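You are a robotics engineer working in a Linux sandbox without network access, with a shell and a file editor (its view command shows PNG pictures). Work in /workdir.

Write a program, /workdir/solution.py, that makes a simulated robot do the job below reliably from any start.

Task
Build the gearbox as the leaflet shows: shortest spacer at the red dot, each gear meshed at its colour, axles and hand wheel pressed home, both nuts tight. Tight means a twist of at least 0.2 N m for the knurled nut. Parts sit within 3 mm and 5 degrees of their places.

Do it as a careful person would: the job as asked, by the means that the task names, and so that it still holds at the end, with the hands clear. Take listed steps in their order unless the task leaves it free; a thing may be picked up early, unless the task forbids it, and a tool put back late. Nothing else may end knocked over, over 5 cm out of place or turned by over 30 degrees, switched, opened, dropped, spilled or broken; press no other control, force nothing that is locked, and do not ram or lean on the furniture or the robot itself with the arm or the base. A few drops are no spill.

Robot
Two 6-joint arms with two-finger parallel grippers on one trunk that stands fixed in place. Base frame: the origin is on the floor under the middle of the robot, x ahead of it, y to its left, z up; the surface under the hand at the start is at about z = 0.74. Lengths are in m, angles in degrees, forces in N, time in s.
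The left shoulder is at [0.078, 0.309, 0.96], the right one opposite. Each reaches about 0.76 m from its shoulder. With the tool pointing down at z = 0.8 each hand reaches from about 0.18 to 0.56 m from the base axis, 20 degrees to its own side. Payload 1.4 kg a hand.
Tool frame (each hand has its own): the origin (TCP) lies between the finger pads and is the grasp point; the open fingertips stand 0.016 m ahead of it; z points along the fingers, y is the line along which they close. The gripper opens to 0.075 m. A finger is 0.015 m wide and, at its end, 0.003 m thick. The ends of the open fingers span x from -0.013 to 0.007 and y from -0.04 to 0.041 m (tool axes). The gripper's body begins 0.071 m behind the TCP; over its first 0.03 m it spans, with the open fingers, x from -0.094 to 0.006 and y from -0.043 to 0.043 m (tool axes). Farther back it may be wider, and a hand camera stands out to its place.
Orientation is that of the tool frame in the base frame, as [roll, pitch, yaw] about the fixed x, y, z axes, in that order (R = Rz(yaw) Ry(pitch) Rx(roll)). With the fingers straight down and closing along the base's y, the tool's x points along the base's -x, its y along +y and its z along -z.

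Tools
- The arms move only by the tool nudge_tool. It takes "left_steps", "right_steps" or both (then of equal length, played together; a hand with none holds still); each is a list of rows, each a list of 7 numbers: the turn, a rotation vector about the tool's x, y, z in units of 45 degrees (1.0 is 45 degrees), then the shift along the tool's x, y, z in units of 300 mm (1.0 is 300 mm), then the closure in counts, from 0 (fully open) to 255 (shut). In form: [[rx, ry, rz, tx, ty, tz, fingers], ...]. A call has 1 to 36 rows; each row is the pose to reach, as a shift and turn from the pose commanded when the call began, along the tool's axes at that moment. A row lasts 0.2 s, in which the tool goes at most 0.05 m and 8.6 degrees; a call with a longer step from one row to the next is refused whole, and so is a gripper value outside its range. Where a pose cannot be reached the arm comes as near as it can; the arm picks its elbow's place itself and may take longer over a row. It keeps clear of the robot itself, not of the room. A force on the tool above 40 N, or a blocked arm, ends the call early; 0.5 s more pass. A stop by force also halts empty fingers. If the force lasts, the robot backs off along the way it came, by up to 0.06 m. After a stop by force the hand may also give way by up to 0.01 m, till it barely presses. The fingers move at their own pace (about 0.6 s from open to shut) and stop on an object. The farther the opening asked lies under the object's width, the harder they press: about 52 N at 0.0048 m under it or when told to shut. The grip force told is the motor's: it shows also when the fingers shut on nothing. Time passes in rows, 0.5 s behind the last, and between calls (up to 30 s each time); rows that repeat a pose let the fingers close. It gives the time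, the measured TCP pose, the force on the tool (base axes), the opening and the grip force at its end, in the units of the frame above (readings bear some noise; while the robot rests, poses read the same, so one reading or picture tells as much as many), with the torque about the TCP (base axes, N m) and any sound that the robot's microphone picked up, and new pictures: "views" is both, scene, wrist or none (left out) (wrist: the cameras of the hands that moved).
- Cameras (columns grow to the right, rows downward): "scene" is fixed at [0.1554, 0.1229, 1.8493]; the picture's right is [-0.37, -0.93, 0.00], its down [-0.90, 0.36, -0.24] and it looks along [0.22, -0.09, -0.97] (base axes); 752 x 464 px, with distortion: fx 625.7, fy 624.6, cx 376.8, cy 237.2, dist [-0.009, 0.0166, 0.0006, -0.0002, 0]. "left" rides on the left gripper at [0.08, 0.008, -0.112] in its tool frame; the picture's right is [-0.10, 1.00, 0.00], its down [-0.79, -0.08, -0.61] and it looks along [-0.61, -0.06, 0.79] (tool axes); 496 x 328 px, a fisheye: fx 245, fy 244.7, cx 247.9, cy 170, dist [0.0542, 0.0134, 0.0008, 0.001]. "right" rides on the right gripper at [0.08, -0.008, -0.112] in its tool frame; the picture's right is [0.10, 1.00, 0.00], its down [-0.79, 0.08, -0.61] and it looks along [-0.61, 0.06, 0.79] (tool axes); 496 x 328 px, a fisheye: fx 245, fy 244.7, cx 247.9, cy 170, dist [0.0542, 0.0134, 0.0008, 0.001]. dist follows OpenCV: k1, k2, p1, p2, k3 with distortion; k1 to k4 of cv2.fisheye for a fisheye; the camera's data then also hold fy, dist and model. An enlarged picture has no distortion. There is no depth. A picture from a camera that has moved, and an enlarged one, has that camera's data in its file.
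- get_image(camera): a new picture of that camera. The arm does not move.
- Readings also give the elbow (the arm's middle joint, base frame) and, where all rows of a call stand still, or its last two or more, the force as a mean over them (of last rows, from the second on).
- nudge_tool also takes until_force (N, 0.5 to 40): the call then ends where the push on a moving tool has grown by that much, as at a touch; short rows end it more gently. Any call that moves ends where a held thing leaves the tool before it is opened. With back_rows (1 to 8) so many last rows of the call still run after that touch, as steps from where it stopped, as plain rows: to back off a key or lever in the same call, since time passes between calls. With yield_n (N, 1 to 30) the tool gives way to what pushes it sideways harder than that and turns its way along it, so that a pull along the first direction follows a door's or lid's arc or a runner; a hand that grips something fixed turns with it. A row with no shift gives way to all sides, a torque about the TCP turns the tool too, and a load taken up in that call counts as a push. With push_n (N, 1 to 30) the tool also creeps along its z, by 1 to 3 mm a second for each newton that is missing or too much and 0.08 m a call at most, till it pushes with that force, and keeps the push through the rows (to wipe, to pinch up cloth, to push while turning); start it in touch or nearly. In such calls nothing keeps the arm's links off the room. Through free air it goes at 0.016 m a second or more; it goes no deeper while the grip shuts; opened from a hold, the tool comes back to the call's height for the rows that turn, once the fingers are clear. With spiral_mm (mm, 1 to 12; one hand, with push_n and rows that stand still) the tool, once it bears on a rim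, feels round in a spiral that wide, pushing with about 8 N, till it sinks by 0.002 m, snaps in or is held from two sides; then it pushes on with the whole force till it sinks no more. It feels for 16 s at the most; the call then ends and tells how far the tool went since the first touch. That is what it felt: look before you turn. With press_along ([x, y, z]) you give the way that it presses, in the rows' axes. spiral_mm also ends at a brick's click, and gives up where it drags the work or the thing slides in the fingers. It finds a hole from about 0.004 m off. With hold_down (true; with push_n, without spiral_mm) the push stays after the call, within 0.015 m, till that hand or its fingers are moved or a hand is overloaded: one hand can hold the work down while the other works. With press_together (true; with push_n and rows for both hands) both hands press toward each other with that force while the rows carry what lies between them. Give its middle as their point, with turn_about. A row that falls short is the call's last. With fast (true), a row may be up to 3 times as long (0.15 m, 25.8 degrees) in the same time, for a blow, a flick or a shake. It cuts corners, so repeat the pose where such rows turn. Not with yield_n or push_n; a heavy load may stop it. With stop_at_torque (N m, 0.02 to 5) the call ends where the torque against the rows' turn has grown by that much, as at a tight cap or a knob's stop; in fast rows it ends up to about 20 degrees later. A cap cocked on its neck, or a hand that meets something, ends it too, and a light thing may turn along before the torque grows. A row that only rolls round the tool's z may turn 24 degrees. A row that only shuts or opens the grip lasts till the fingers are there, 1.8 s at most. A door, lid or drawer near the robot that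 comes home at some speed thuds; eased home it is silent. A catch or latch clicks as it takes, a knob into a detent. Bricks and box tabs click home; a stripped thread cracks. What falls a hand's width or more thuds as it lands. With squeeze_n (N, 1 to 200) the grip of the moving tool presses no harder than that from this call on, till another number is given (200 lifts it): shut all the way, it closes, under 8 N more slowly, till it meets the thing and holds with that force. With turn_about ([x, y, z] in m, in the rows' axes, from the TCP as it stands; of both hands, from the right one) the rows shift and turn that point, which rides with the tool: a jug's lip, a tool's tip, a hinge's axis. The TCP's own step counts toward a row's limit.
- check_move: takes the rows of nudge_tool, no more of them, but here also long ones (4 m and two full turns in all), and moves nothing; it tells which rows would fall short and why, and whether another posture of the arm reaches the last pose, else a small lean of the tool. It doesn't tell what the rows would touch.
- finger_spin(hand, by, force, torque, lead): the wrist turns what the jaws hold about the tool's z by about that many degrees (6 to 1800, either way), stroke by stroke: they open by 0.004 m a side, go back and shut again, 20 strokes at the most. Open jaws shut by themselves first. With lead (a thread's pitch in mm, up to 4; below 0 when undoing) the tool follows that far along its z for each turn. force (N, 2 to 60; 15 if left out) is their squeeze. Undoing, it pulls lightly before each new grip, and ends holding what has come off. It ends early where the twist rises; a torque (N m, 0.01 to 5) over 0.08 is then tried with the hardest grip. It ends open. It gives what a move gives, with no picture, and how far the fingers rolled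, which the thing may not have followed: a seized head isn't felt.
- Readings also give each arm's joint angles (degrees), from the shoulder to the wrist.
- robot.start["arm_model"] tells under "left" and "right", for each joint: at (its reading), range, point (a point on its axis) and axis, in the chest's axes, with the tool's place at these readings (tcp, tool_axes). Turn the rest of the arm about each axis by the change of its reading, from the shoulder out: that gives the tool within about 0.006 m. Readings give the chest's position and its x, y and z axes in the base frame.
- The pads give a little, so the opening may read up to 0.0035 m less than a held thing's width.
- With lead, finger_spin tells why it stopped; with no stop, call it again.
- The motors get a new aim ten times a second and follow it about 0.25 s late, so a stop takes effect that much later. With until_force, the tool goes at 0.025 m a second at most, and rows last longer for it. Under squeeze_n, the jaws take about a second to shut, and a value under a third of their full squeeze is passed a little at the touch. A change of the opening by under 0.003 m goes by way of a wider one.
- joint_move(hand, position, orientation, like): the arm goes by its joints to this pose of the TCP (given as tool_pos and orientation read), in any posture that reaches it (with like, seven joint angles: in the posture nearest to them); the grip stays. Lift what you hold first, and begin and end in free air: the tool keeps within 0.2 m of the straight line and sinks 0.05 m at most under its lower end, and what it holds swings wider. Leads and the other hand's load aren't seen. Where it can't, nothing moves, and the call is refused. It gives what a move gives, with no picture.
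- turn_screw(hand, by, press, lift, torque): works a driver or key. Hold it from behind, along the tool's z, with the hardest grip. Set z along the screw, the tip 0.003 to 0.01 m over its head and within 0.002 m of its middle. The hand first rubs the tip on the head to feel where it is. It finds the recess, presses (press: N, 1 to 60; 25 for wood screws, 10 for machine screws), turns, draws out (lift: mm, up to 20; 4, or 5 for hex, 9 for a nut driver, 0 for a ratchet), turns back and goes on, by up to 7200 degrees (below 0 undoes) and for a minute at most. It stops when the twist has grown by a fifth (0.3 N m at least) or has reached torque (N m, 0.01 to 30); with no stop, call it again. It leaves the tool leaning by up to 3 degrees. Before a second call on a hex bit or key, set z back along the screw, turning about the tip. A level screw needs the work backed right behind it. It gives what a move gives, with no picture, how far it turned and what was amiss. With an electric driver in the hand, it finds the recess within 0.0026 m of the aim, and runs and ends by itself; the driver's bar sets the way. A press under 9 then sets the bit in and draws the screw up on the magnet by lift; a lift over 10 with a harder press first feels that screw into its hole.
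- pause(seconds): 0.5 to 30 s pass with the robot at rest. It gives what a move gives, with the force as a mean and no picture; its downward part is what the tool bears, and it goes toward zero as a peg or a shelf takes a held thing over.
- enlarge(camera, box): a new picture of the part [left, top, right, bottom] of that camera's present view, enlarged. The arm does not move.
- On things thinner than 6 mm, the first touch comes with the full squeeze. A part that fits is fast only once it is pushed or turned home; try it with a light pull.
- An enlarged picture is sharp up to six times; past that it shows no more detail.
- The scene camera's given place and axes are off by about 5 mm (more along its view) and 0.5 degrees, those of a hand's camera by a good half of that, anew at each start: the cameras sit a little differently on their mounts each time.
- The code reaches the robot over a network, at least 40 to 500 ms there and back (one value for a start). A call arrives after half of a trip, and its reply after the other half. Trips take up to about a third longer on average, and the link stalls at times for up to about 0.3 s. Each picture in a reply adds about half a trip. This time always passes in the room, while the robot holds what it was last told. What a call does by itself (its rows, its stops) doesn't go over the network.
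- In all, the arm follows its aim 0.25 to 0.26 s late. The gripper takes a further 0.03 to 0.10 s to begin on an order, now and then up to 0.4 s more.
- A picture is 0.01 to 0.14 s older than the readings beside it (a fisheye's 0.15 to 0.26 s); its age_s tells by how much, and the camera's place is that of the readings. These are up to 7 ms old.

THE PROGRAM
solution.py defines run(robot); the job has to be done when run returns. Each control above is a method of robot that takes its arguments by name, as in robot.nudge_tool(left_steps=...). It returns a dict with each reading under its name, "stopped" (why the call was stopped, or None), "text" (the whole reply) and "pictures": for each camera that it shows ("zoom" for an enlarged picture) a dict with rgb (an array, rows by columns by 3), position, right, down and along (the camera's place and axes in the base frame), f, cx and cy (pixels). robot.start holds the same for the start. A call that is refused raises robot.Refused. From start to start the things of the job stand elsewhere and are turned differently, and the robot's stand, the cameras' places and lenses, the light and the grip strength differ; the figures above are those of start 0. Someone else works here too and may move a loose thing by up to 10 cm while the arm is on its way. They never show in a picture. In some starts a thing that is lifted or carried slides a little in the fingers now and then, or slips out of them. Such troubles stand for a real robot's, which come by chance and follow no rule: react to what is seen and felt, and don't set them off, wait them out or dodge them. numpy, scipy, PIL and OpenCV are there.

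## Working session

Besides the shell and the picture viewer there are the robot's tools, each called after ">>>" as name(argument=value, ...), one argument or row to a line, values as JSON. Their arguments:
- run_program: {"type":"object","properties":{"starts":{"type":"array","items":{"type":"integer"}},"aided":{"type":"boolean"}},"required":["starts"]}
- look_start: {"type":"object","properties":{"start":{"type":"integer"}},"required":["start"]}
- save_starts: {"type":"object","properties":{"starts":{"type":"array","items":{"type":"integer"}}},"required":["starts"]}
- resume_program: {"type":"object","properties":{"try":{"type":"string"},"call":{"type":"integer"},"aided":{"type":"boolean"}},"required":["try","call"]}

Start 0 reads:
time: 0.0
left_tool_pos: [0.2755, 0.4392, 0.9628]
left_orientation: [179.4, 0.0, -179.6]
left_ft_force: [0.4, -0.3, 0.0]
left_moment: [0.02, -0.01, 0.01]
left_grip_width: 0.075
left_grasp_force: 0.0
left_joint angles: [-28.0, 4.8, 0.0, 103.5, 71.4, 90.5, -27.6]
left_elbow: [0.097, 0.3201, 1.223]
right_tool_pos: [0.3395, -0.202, 0.965]
right_orientation: [179.6, 0.2, -179.8]
right_ft_force: [-0.2, 0.4, -0.5]
right_moment: [-0.02, 0.04, -0.03]
right_grip_width: 0.075
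right_grasp_force: 0.1
right_joint angles: [16.7, 14.2, 0.0, 92.0, 73.5, 89.7, 16.5]
right_elbow: [0.141, -0.2759, 1.2159]
chest position: [0.0, 0.0002, 0.96]
chest axes: [[1.0, 0.0, 0.0], [0.0, 1.0, 0.0], [0.0, 0.0, 1.0]]
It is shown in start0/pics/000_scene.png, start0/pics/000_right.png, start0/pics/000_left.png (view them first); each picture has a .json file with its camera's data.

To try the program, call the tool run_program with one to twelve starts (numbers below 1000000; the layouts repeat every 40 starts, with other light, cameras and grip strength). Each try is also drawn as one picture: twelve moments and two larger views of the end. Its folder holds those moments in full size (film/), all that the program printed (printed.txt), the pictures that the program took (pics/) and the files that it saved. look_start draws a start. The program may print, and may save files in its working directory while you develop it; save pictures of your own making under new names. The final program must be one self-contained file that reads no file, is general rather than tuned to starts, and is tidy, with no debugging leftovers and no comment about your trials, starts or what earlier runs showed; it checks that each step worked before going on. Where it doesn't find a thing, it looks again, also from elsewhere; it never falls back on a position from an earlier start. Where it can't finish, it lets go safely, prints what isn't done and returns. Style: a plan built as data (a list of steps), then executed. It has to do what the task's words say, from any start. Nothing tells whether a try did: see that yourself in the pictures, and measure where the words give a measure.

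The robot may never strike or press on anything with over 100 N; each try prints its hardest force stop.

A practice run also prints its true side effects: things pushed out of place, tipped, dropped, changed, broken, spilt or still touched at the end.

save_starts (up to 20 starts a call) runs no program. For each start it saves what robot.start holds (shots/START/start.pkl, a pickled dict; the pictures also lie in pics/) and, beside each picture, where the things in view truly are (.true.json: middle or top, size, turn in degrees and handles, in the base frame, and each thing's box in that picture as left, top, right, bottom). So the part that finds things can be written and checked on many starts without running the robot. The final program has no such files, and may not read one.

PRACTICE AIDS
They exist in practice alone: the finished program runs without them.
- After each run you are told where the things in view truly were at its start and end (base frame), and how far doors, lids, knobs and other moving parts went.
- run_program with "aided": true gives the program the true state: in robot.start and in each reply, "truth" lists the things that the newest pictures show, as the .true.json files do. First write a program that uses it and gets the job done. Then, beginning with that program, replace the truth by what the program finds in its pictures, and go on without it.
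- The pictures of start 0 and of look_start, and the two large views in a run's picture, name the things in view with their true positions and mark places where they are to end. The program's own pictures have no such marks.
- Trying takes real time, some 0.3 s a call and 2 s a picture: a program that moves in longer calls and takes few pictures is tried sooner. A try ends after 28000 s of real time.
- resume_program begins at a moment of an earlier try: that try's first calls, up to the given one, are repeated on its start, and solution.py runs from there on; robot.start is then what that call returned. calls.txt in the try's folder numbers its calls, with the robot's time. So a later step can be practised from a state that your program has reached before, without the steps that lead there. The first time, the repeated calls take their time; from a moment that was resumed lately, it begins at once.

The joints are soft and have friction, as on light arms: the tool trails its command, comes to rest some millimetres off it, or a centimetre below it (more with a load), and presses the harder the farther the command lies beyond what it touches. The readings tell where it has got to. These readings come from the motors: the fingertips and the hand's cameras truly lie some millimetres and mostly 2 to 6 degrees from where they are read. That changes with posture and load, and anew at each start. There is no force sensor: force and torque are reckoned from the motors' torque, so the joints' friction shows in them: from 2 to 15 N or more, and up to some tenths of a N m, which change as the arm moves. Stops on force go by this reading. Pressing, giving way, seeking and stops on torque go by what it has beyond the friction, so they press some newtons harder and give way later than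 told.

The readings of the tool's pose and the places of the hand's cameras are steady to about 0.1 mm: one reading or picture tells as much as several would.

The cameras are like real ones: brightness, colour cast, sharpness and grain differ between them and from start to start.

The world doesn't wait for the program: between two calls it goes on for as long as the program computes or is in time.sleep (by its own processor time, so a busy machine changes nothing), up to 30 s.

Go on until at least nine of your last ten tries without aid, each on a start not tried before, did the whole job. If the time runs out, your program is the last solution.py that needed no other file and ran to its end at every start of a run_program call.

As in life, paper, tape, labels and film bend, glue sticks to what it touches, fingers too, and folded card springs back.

```bash
cd /workdir; ls -laR . | head -50; cat start0/pics/*.json; nproc; free -g; python3 -c "import cv2, scipy, numpy; print(cv2.__version__, scipy.__version__, numpy.__version__)"; pip list 2>/dev/null | head -80
```

```text
.:
total 16
drwxr-xr-x  4 agent agent 4096 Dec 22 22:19 .
drwxr-xr-x 22 root  root  4096 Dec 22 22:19 ..
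drwxr-xr-x  2 agent agent 4096 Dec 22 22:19 pics
drwxr-xr-x  3 agent agent 4096 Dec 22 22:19 start0

./pics:
total 8
drwxr-xr-x 2 agent agent 4096 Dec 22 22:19 .
drwxr-xr-x 4 agent agent 4096 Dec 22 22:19 ..

./start0:
total 12
drwxr-xr-x 3 agent agent 4096 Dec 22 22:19 .
drwxr-xr-x 4 agent agent 4096 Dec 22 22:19 ..
drwxr-xr-x 2 agent agent 4096 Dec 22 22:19 pics

./start0/pics:
total 1048
drwxr-xr-x 2 agent agent   4096 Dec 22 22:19 .
drwxr-xr-x 3 agent agent   4096 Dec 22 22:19 ..
-rw-r--r-- 1 agent agent    269 Jan  1  1970 000_left.json
-rw-r--r-- 1 agent agent 223614 Jan  1  1970 000_left.png
-rw-r--r-- 1 agent agent    272 Jan  1  1970 000_right.json
-rw-r--r-- 1 agent agent 259131 Jan  1  1970 000_right.png
-rw-r--r-- 1 agent agent    276 Jan  1  1970 000_scene.json
-rw-r--r-- 1 agent agent 561230 Jan  1  1970 000_scene.png
{"position": [0.1954, 0.4454, 1.0745], "right": [0.09, 0.9959, 0.01], "down": [0.7879, -0.0774, 0.6109], "along": [0.6091, -0.0472, -0.7917], "f": 245.0, "cx": 247.9, "cy": 170.0, "fy": 244.7, "dist": [0.0542, 0.0134, 0.0008, 0.001], "model": "fisheye", "age_s": 0.234}{"position": [0.2594, -0.2108, 1.0765], "right": [-0.1009, 0.9948, 0.0067], "down": [0.7852, 0.0755, 0.6147], "along": [0.611, 0.0672, -0.7888], "f": 245.0, "cx": 247.9, "cy": 170.0, "fy": 244.7, "dist": [0.0542, 0.0134, 0.0008, 0.001], "model": "fisheye", "age_s": 0.225}{"position": [0.1554, 0.1229, 1.8493], "right": [-0.371, -0.9286, 0.0], "down": [-0.9019, 0.3603, -0.2383], "along": [0.2213, -0.0884, -0.9712], "f": 625.7, "cx": 376.8, "cy": 237.2, "fy": 624.6, "dist": [-0.009, 0.0166, 0.0006, -0.0002, 0], "model": "radial", "age_s": 0.072}2
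               total        used        free      shared  buff/cache   available
Mem:               3           0           3           0           0           3
Swap:              0           0           0
4.12.0 1.16.1 2.3.5
```

View /workdir/start0/pics/000_scene.png

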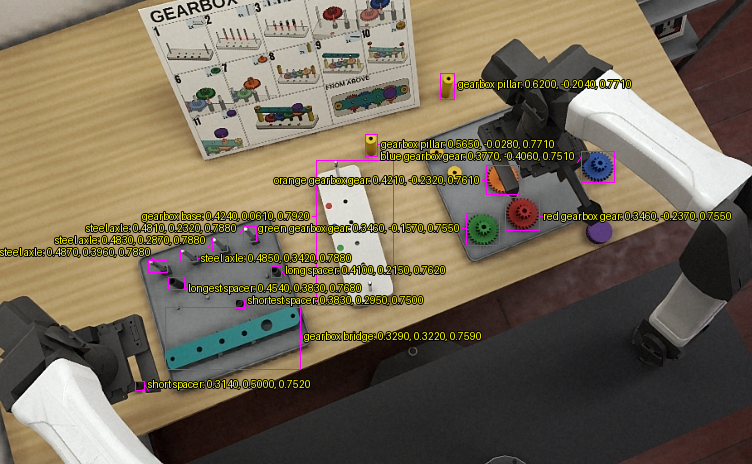

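View /workdir/start0/pics/000_right.png

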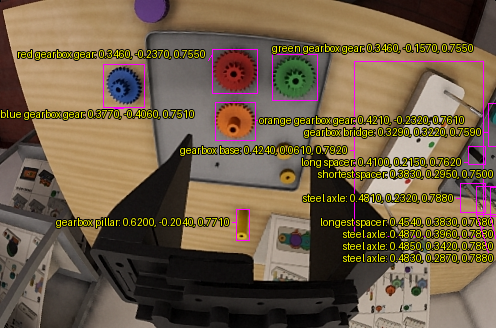

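View /workdir/start0/pics/000_left.png

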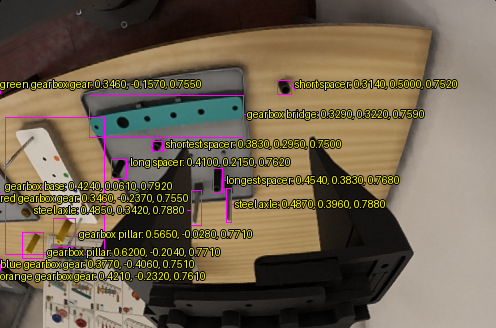

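>>> save_starts(
  starts=[0,1,2,3,4,5,6,7,8,9,10,11,12,13,14,15,16,17,18,19],
)

```text
shots/0: start.pkl, pics/000_scene.true.json, pics/000_right.true.json, pics/000_left.true.json
shots/1: start.pkl, pics/000_scene.true.json, pics/000_right.true.json, pics/000_left.true.json
shots/2: start.pkl, pics/000_scene.true.json, pics/000_right.true.json, pics/000_left.true.json
shots/3: start.pkl, pics/000_scene.true.json, pics/000_right.true.json, pics/000_left.true.json
shots/4: start.pkl, pics/000_scene.true.json, pics/000_right.true.json, pics/000_left.true.json
shots/5: start.pkl, pics/000_scene.true.json, pics/000_right.true.json, pics/000_left.true.json
shots/6: start.pkl, pics/000_scene.true.json, pics/000_right.true.json, pics/000_left.true.json
shots/7: start.pkl, pics/000_scene.true.json, pics/000_right.true.json, pics/000_left.true.json
shots/8: start.pkl, pics/000_scene.true.json, pics/000_right.true.json, pics/000_left.true.json
shots/9: start.pkl, pics/000_scene.true.json, pics/000_right.true.json, pics/000_left.true.json
shots/10: start.pkl, pics/000_scene.true.json, pics/000_right.true.json, pics/000_left.true.json
shots/11: start.pkl, pics/000_scene.true.json, pics/000_right.true.json, pics/000_left.true.json
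shots/12: start.pkl, pics/000_scene.true.json, pics/000_right.true.json, pics/000_left.true.json
shots/13: start.pkl, pics/000_scene.true.json, pics/000_right.true.json, pics/000_left.true.json
shots/14: start.pkl, pics/000_scene.true.json, pics/000_right.true.json, pics/000_left.true.json
shots/15: start.pkl, pics/000_scene.true.json, pics/000_right.true.json, pics/000_left.true.json
shots/16: start.pkl, pics/000_scene.true.json, pics/000_right.true.json, pics/000_left.true.json
shots/17: start.pkl, pics/000_scene.true.json, pics/000_right.true.json, pics/000_left.true.json
shots/18: start.pkl, pics/000_scene.true.json, pics/000_right.true.json, pics/000_left.true.json
shots/19: start.pkl, pics/000_scene.true.json, pics/000_right.true.json, pics/000_left.true.json
```

```bash
cd /workdir; cat > solution.py <<'E'
import numpy as np, pickle
from PIL import Image
def run(robot):
    s=robot.start
    for k,v in s.items():
        if k!='pictures': print(k, v)
    boxes={'leaf':[130,0,430,170],'l1':[135,0,260,80],'l2':[240,0,365,80],'l3':[300,0,425,80],'l4':[155,45,280,125],'l5':[240,30,365,110],'l6':[175,85,300,165],'l7':[305,55,430,135],
      'base':[290,150,430,315],'trayL':[130,215,310,395],'trayR':[420,110,620,270]}
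    for n,b in boxes.items():
        r=robot.enlarge(camera='scene',box=b)
        p=r['pictures']['zoom']
        print(n,p['rgb'].shape,{k:v for k,v in p.items() if k!='rgb'})
        Image.fromarray(p['rgb']).save('z_'+n+'.png')
    print(r['text'])
    print(dir(robot))
E
```

```text
(no output)
```

>>> run_program(
  starts=[0],
  aided=true,
)

```text
start 0: the program ran to its end; ended at 4 s after 11 calls; force stops 0; side effects: none; picture: runs/002_start0/film.png
truly, at the start (base frame, m): gearbox base middle [0.424, 0.061, 0.792], turned 174.0 degrees; shortest spacer middle [0.383, 0.295, 0.75], turned 178.0 degrees; red gearbox gear middle [0.346, -0.237, 0.755], turned -90.0 degrees; short spacer middle [0.314, 0.5, 0.752], turned 44.0 degrees; blue gearbox gear middle [0.377, -0.406, 0.751], turned 102.0 degrees; long spacer middle [0.41, 0.215, 0.762], turned -141.0 degrees; green gearbox gear middle [0.346, -0.157, 0.755], turned -90.0 degrees; longest spacer middle [0.454, 0.383, 0.768], turned 7.0 degrees; orange gearbox gear middle [0.421, -0.232, 0.761], turned -90.0 degrees; gearbox pillar middle [0.62, -0.204, 0.771], turned 31.0 degrees; gearbox pillar middle [0.565, -0.028, 0.771], turned -160.0 degrees; gearbox bridge middle [0.329, 0.322, 0.759], turned -92.0 degrees; steel axle middle [0.487, 0.396, 0.788], turned -92.0 degrees; steel axle middle [0.485, 0.342, 0.788], turned -92.0 degrees; steel axle middle [0.483, 0.287, 0.788], turned -92.0 degrees; steel axle middle [0.481, 0.232, 0.788], turned -92.0 degrees
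truly, at the end (base frame, m): gearbox base middle [0.424, 0.061, 0.792], turned 174.0 degrees; shortest spacer middle [0.383, 0.295, 0.75], turned 178.0 degrees; red gearbox gear middle [0.346, -0.237, 0.755], turned -90.0 degrees; short spacer middle [0.314, 0.5, 0.752], turned 44.0 degrees; blue gearbox gear middle [0.377, -0.406, 0.751], turned 102.0 degrees; long spacer middle [0.41, 0.215, 0.762], turned -141.0 degrees; green gearbox gear middle [0.346, -0.157, 0.755], turned -90.0 degrees; longest spacer middle [0.454, 0.383, 0.768], turned 7.0 degrees; orange gearbox gear middle [0.421, -0.232, 0.761], turned -90.0 degrees; gearbox pillar middle [0.62, -0.204, 0.771], turned 31.0 degrees; gearbox pillar middle [0.565, -0.028, 0.771], turned -160.0 degrees; gearbox bridge middle [0.329, 0.322, 0.759], turned -92.0 degrees; steel axle middle [0.487, 0.396, 0.788], turned -92.0 degrees; steel axle middle [0.485, 0.342, 0.788], turned -92.0 degrees; steel axle middle [0.483, 0.287, 0.788], turned -92.0 degrees; steel axle middle [0.481, 0.232, 0.788], turned -92.0 degrees
array([0.1554, 0.1229, 1.8493]), 'right': array([-0.371 , -0.9286,  0.    ]), 'down': array([-0.9019,  0.3603, -0.2383]), 'along': array([ 0.2213, -0.0884, -0.9712]), 'f': 3568.5, 'cx': 457.3, 'cy': 1357.5, 'age_s': 0.092}
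l4 (459, 752, 3) {'position': array([0.1554, 0.1229, 1.8493]), 'right': array([-0.371 , -0.9286,  0.    ]), 'down': array([-0.9019,  0.3603, -0.2383]), 'along': array([ 0.2213, -0.0884, -0.9712]), 'f': 3572.2, 'cx': 1286.3, 'cy': 1101.1, 'age_s': 0.077}
l5 (459, 752, 3) {'position': array([0.1554, 0.1229, 1.8493]), 'right': array([-0.371 , -0.9286,  0.    ]), 'down': array([-0.9019,  0.3603, -0.2383]), 'along': array([ 0.2213, -0.0884, -0.9712]), 'f': 3572.2, 'cx': 800.7, 'cy': 1186.8, 'age_s': 0.093}
l6 (459, 752, 3) {'position': array([0.1554, 0.1229, 1.8493]), 'right': array([-0.371 , -0.9286,  0.    ]), 'down': array([-0.9019,  0.3603, -0.2383]), 'along': array([ 0.2213, -0.0884, -0.9712]), 'f': 3575.8, 'cx': 1172.6, 'cy': 872.5, 'age_s': 0.088}
l7 (459, 752, 3) {'position': array([0.1554, 0.1229, 1.8493]), 'right': array([-0.371 , -0.9286,  0.    ]), 'down': array([-0.9019,  0.3603, -0.2383]), 'along': array([ 0.2213, -0.0884, -0.9712]), 'f': 3575.8, 'cx': 429.0, 'cy': 1044.3, 'age_s': 0.07}
base (459, 752, 3) {'position': array([0.1554, 0.1229, 1.8493]), 'right': array([-0.371 , -0.9286,  0.    ]), 'down': array([-0.9019,  0.3603, -0.2383]), 'along': array([ 0.2213, -0.0884, -0.9712]), 'f': 1735.9, 'cx': 422.6, 'cy': 242.5, 'age_s': 0.086}
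trayL (459, 752, 3) {'position': array([0.1554, 0.1229, 1.8493]), 'right': array([-0.371 , -0.9286,  0.    ]), 'down': array([-0.9019,  0.3603, -0.2383]), 'along': array([ 0.2213, -0.0884, -0.9712]), 'f': 1591.3, 'cx': 775.0, 'cy': 56.7, 'age_s': 0.101}
trayR (459, 752, 3) {'position': array([0.1554, 0.1229, 1.8493]), 'right': array([-0.371 , -0.9286,  0.    ]), 'down': array([-0.9019,  0.3603, -0.2383]), 'along': array([ 0.2213, -0.0884, -0.9712]), 'f': 1787.9, 'cx': -33.8, 'cy': 364.8, 'age_s': 0.05}
2.86 times; it has an f, cx and cy of its own
['Refused', '__class__', '__delattr__', '__dict__', '__dir__', '__doc__', '__eq__', '__firstlineno__', '__format__', '__ge__', '__getattr__', '__getattribute__', '__getstate__', '__gt__', '__hash__', '__init__', '__init_subclass__', '__le__', '__lt__', '__module__', '__ne__', '__new__', '__reduce__', '__reduce_ex__', '__repr__', '__setattr__', '__sizeof__', '__static_attributes__', '__str__', '__subclasshook__', '__weakref__', '_answer', '_n', 'start']
```

```bash
cd /workdir; ls -R runs | head -60; cat runs/002_start0/printed.txt | cut -c1-6000 | head -40; cat shots/0/pics/000_scene.true.json; cat runs/002_start0/calls.txt
```

```text
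runs:
002_start0

runs/002_start0:
calls.txt
film
film.png
pics
printed.txt
solution.py
z_base.png
z_l1.png
z_l2.png
z_l3.png
z_l4.png
z_l5.png
z_l6.png
z_l7.png
z_leaf.png
z_trayL.png
z_trayR.png

runs/002_start0/film:
00_0s.png
01_0s.png
02_0s.png
03_0s.png
04_0s.png
05_0s.png
06_4s.png
07_4s.png
08_4s.png
09_4s.png
10_4s.png
11_4s.png

runs/002_start0/pics:
000_left.json
000_left.png
000_right.json
000_right.png
000_scene.json
000_scene.png
001_zoom.json
001_zoom.png
002_zoom.json
002_zoom.png
003_zoom.json
003_zoom.png
004_zoom.json
004_zoom.png
005_zoom.json
005_zoom.png
006_zoom.json
006_zoom.png
007_zoom.json
007_zoom.png
008_zoom.json
008_zoom.png
009_zoom.json
stopped None
text time: 0.0
left_tool_pos: [0.2755, 0.4392, 0.9628]
left_orientation: [179.4, 0.0, -179.6]
left_ft_force: [0.4, -0.3, 0.0]
left_moment: [0.02, -0.01, 0.01]
left_grip_width: 0.075
left_grasp_force: 0.0
left_joint angles: [-28.0, 4.8, 0.0, 103.5, 71.4, 90.5, -27.6]
left_elbow: [0.097, 0.3201, 1.223]
right_tool_pos: [0.3395, -0.202, 0.965]
right_orientation: [179.6, 0.2, -179.8]
right_ft_force: [-0.2, 0.4, -0.5]
right_moment: [-0.02, 0.04, -0.03]
right_grip_width: 0.075
right_grasp_force: 0.1
right_joint angles: [16.7, 14.2, 0.0, 92.0, 73.5, 89.7, 16.5]
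right_elbow: [0.141, -0.2759, 1.2159]
chest position: [0.0, 0.0002, 0.96]
chest axes: [[1.0, 0.0, 0.0], [0.0, 1.0, 0.0], [0.0, 0.0, 1.0]]
time 0.0
left_tool_pos [0.2755, 0.4392, 0.9628]
left_orientation [179.4, 0.0, -179.6]
left_ft_force [0.4, -0.3, 0.0]
left_moment [0.02, -0.01, 0.01]
left_grip_width 0.075
left_grasp_force 0.0
left_joint angles [-28.0, 4.8, 0.0, 103.5, 71.4, 90.5, -27.6]
left_elbow [0.097, 0.3201, 1.223]
right_tool_pos [0.3395, -0.202, 0.965]
right_orientation [179.6, 0.2, -179.8]
right_ft_force [-0.2, 0.4, -0.5]
right_moment [-0.02, 0.04, -0.03]
right_grip_width 0.075
right_grasp_force 0.1
right_joint angles [16.7, 14.2, 0.0, 92.0, 73.5, 89.7, 16.5]
right_elbow [0.141, -0.2759, 1.2159]
chest position [0.0, 0.0002, 0.96]
chest axes [[1.0, 0.0, 0.0], [0.0, 1.0, 0.0], [0.0, 0.0, 1.0]]
truth [{'name': 'gearbox base', 'centre': [0.424, 0.061, 0.792], 'size': [0.25, 0.08, 0.104], 'yaw': 174.0, 'tilt': 0, 'foot_top_z': [0.74, 0.844]}, {'name': 'shortest spacer', 'centre': [0.383, 0.295, 0.75], 'size': [0.014, 0.014, 0.012], 'yaw': 178.0, 'tilt': 0, 'foot_top_z': [0.744, 0.756]}, {'name': 'red gearbox gear', 'centre': [0.346, -0.237, 0.755], 'size': [0.059, 0.059, 0.022], 'yaw': -90.0, 'tilt': 0, 'foot_top_z': [0.744, 0.766]}, {'name': 'short spacer', 'centre': [0.314, 0.5, 0.752], 'size': [0.014, 0.014, 0.024], 'yaw': 44.0, 'tilt': 0, 'foot_top_z': [0.74, 0.764]}, {'name': 'blue gearbox gear', 'centre': [0.377, -0.406, 0.751], 'size': [0.059, 0.059, 0.022], 'yaw': 102.0, 'tilt': 0, 'foot_top_z': [0.74, 0.762]}, {'name': 'long spacer', 'centre': [0.41, 0.215, 0.762], 'size': [0.014, 0.014, 0.036], 'yaw': -141.0, 'tilt': 0, 'foot_top_z': [0.744, 0.78]}, {'name': 'green gearbox gear', 'centre': [0.346, -0.157, 0.755], 'size': [0.059, 0.059, 0.022], 'yaw': -90.0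, 'tilt': 0, 'foot_top_z': [0.744, 0.766]}, {'name': 'longest spacer', 'centre': [0.454, 0.383, 0.768], 'size': [0.014, 0.014, 0.048], 'yaw': 7.0, 'tilt': 0, 'foot_top_z': [0.744, 0.792]}, {'name': 'orange gearbox gear', 'centre': [0.421, -0.232, 0.761], 'size': [0.059, 0.059, 0.034], 'yaw': -90.0, 'tilt': 0, 'foot_top_z': [0.744, 0.778]}, {'name': 'gearbox pillar', 'centre': [0.62, -0.204, 0.771], 'size': [0.02, 0.02, 0.062], 'yaw': 31.0, 'tilt': 0, 'foot_top_z': [0.74, 0.802]}, {'name': 'gearbox pillar', 'centre': [0.565, -0.028, 0.771], 'size': [0.02, 0.02, 0.062], 'yaw': -160.0, 'tilt': 0, 'foot_top_z': [0.74, 0.802]}, {'name': 'gearbox bridge', 'centre': [0.329, 0.322, 0.759], 'size': [0.236, 0.034, 0.006], 'yaw': -92.0, 'tilt': 0, 'foot_top_z': [0.756, 0.762]}, {'name': 'steel axle', 'centre': [0.487, 0.396, 0.788], 'size': [0.008, 0.008, 0.088], 'yaw': -92.0, 'tilt': 0, 'foot_top_z': [0.744, 0.832]}, {'name': 'steel axle', 'centre': [0.485, 0.342, 0.788], 'size': [0.008, 0.008, 0.088], 'yaw': -92.0, 'tilt': 0, 'foot_top_z': [0.744, 0.832]}, {'name': 'steel axle', 'centre': [0.483, 0.287, 0.788], 'size': [0.008, 0.008, 0.088], 'yaw': -92.0, 'tilt': 0, 'foot_top_z': [0.744, 0.832]}, {'name': 'steel axle', 'centre': [0.481, 0.232, 0.788], 'size': [0.008, 0.008, 0.088], 'yaw': -92.0, 'tilt': 0, 'foot_top_z': [0.744, 0.832]}]
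{"time_s": 0.0, "things": [{"name": "gearbox base", "centre": [0.424, 0.061, 0.792], "size": [0.25, 0.08, 0.104], "yaw": 174.0, "tilt": 0, "foot_top_z": [0.74, 0.844], "box": [316, 160, 393, 305]}, {"name": "shortest spacer", "centre": [0.383, 0.295, 0.75], "size": [0.014, 0.014, 0.012], "yaw": 178.0, "tilt": 0, "foot_top_z": [0.744, 0.756], "box": [235, 299, 244, 308]}, {"name": "red gearbox gear", "centre": [0.346, -0.237, 0.755], "size": [0.059, 0.059, 0.022], "yaw": -90.0, "tilt": 0, "foot_top_z": [0.744, 0.766], "box": [505, 197, 539, 230]}, {"name": "short spacer", "centre": [0.314, 0.5, 0.752], "size": [0.014, 0.014, 0.024], "yaw": 44.0, "tilt": 0, "foot_top_z": [0.74, 0.764], "box": [135, 381, 144, 390]}, {"name": "blue gearbox gear", "centre": [0.377, -0.406, 0.751], "size": [0.059, 0.059, 0.022], "yaw": 102.0, "tilt": 0, "foot_top_z": [0.74, 0.762], "box": [581, 151, 614, 182]}, {"name": "long spacer", "centre": [0.41, 0.215, 0.762], "size": [0.014, 0.014, 0.036], "yaw": -141.0, "tilt": 0, "foot_top_z": [0.744, 0.78], "box": [271, 266, 281, 277]}, {"name": "green gearbox gear", "centre": [0.346, -0.157, 0.755], "size": [0.059, 0.059, 0.022], "yaw": -90.0, "tilt": 0, "foot_top_z": [0.744, 0.766], "box": [466, 213, 499, 245]}, {"name": "longest spacer", "centre": [0.454, 0.383, 0.768], "size": [0.014, 0.014, 0.048], "yaw": 7.0, "tilt": 0, "foot_top_z": [0.744, 0.792], "box": [168, 277, 184, 289]}, {"name": "orange gearbox gear", "centre": [0.421, -0.232, 0.761], "size": [0.059, 0.059, 0.034], "yaw": -90.0, "tilt": 0, "foot_top_z": [0.744, 0.778], "box": [486, 165, 519, 194]}, {"name": "gearbox pillar", "centre": [0.62, -0.204, 0.771], "size": [0.02, 0.02, 0.062], "yaw": 31.0, "tilt": 0, "foot_top_z": [0.74, 0.802], "box": [440, 73, 454, 99]}, {"name": "gearbox pillar",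 "centre": [0.565, -0.028, 0.771], "size": [0.02, 0.02, 0.062], "yaw": -160.0, "tilt": 0, "foot_top_z": [0.74, 0.802], "box": [365, 134, 377, 156]}, {"name": "gearbox bridge", "centre": [0.329, 0.322, 0.759], "size": [0.236, 0.034, 0.006], "yaw": -92.0, "tilt": 0, "foot_top_z": [0.756, 0.762], "box": [165, 307, 300, 369]}, {"name": "steel axle", "centre": [0.487, 0.396, 0.788], "size": [0.008, 0.008, 0.088], "yaw": -92.0, "tilt": 0, "foot_top_z": [0.744, 0.832], "box": [148, 260, 167, 272]}, {"name": "steel axle", "centre": [0.485, 0.342, 0.788], "size": [0.008, 0.008, 0.088], "yaw": -92.0, "tilt": 0, "foot_top_z": [0.744, 0.832], "box": [180, 249, 197, 261]}, {"name": "steel axle", "centre": [0.483, 0.287, 0.788], "size": [0.008, 0.008, 0.088], "yaw": -92.0, "tilt": 0, "foot_top_z": [0.744, 0.832], "box": [212, 237, 227, 251]}, {"name": "steel axle", "centre": [0.481, 0.232, 0.788], "size": [0.008, 0.008, 0.088], "yaw": -92.0, "tilt": 0, "foot_top_z": [0.744, 0.832], "box": [243, 226, 256, 241]}]}1 0.1 s enlarge
2 0.4 s enlarge
3 0.8 s enlarge
4 1.1 s enlarge
5 1.4 s enlarge
6 1.8 s enlarge
7 2.1 s enlarge
8 2.5 s enlarge
9 2.9 s enlarge
10 3.2 s enlarge
11 3.6 s enlarge
```

View /workdir/runs/002_start0/z_leaf.png

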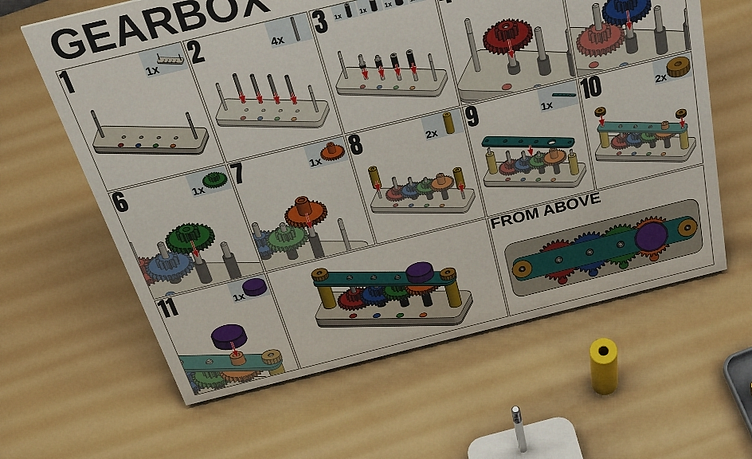

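View /workdir/runs/002_start0/film.png

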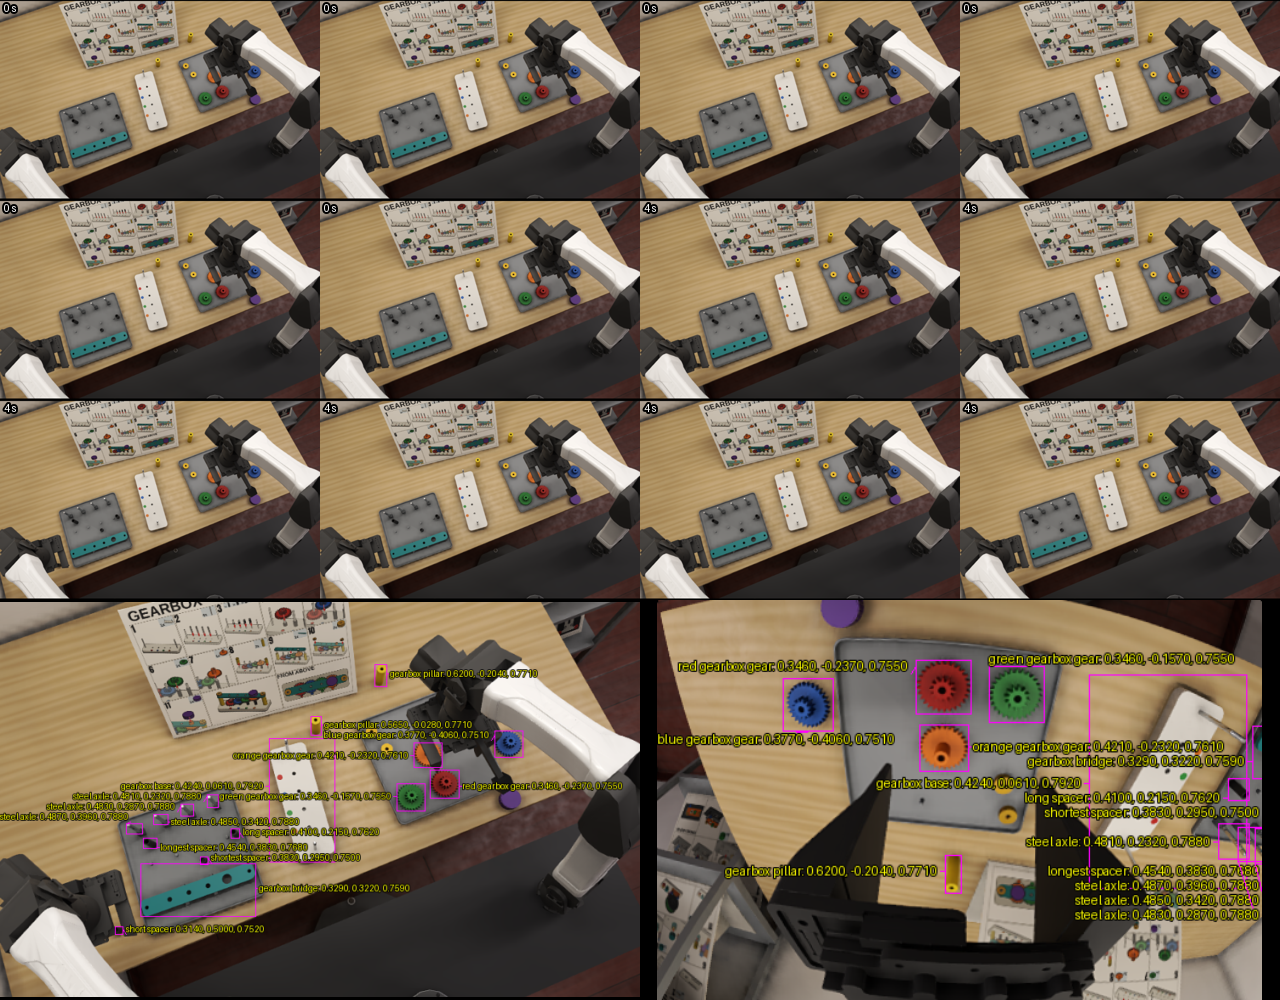

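```bash
cd /workdir; cat > mont.py <<'E'
import sys
from PIL import Image
def mont(out, files, cols=2, scale=1.0):
    ims=[Image.open(f).convert('RGB') for f in files]
    ims=[i.resize((int(i.width*scale),int(i.height*scale)),Image.LANCZOS) for i in ims]
    w=max(i.width for i in ims); h=max(i.height for i in ims)
    rows=(len(ims)+cols-1)//cols
    m=Image.new('RGB',(w*cols,h*rows))
    for k,i in enumerate(ims): m.paste(i,((k%cols)*w,(k//cols)*h))
    m.save(out)
if __name__=='__main__':
    mont(sys.argv[1], sys.argv[4:], int(sys.argv[2]), float(sys.argv[3]))
E
cd runs/002_start0; python3 ../../mont.py /tmp/a.png 2 1 z_l2.png z_l3.png z_l5.png z_l6.png;  python3 ../../mont.py /tmp/b.png 2 1 z_base.png z_trayL.png z_trayR.png z_l7.png; grep -A3 arm_model printed.txt | cut -c1-3000 | head -2
```

```text
arm_model {'left': {'at': [-27.97, 4.82, 0.0, 103.48, 71.42, 90.51, -27.56], 'range': [[-148.0, 173.0], [-88.0, 118.0], [0.0, 0.0], [2.0, 175.0], [-88.0, 88.0], [2.0, 178.0], [-118.0, 118.0]], 'point': [[0.06, 0.3, -0.0409], [0.0777, 0.3094, 0.0], [0.0777, 0.3094, 0.0], [0.0973, 0.3198, 0.2631], [0.3194, 0.4377, 0.2431], [0.3546, 0.4564, 0.1693], [0.3197, 0.4382, 0.1338]], 'axis': [[0.0, 0.0, -1.0], [-0.469, 0.8832, 0.0], [0.0, 0.0, 0.0], [-0.469, 0.8832, 0.0], [-0.469, 0.8832, 0.0], [0.8832, 0.469, 0.0048], [-0.0001, -0.0101, 0.9999]], 'slides': [False, False, False, False, False, False, False], 'tcp': [0.2757, 0.4393, 0.0028], 'tool_axes': [[-1.0, -0.0072, -0.0001], [-0.0072, 0.9999, 0.0101], [0.0001, 0.0101, -0.9999]]}, 'right': {'at': [16.69, 14.19, 0.0, 91.98, 73.53, 89.67, 16.53], 'range': [[-148.0, 173.0], [-88.0, 118.0], [0.0, 0.0], [2.0, 175.0], [-88.0, 88.0], [2.0, 178.0], [-118.0, 118.0]], 'point': [[0.06, -0.3, -0.0409], [0.0792, -0.2942, 0.0], [0.0792,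 -0.2942, 0.0], [0.1411, -0.2757, 0.2559], [0.3825, -0.2033, 0.2454], [0.4208, -0.1919, 0.1716], [0.383, -0.203, 0.1361]], 'axis': [[0.0, 0.0, 1.0], [-0.2871, 0.9579, 0.0], [0.0, 0.0, 0.0], [-0.2871, 0.9579, 0.0], [-0.2871, 0.9579, 0.0], [-0.9579, -0.2871, -0.0052], [0.0034, 0.007, -1.0]], 'slides': [False, False, False, False, False, False, False], 'tcp': [0.3395, -0.2022, 0.0049], 'tool_axes': [[-1.0, -0.0028, -0.0034], [-0.0028, 1.0, 0.007], [0.0034, 0.007, -1.0]]}}
leaf (459, 752, 3) {'position': array([0.1554, 0.1229, 1.8493]), 'right': array([-0.371 , -0.9286,  0.    ]), 'down': array([-0.9019,  0.3603, -0.2383]), 'along': array([ 0.2213, -0.0884, -0.9712]), 'f': 1565.9, 'cx': 618.5, 'cy': 598.3, 'age_s': 0.085}
```

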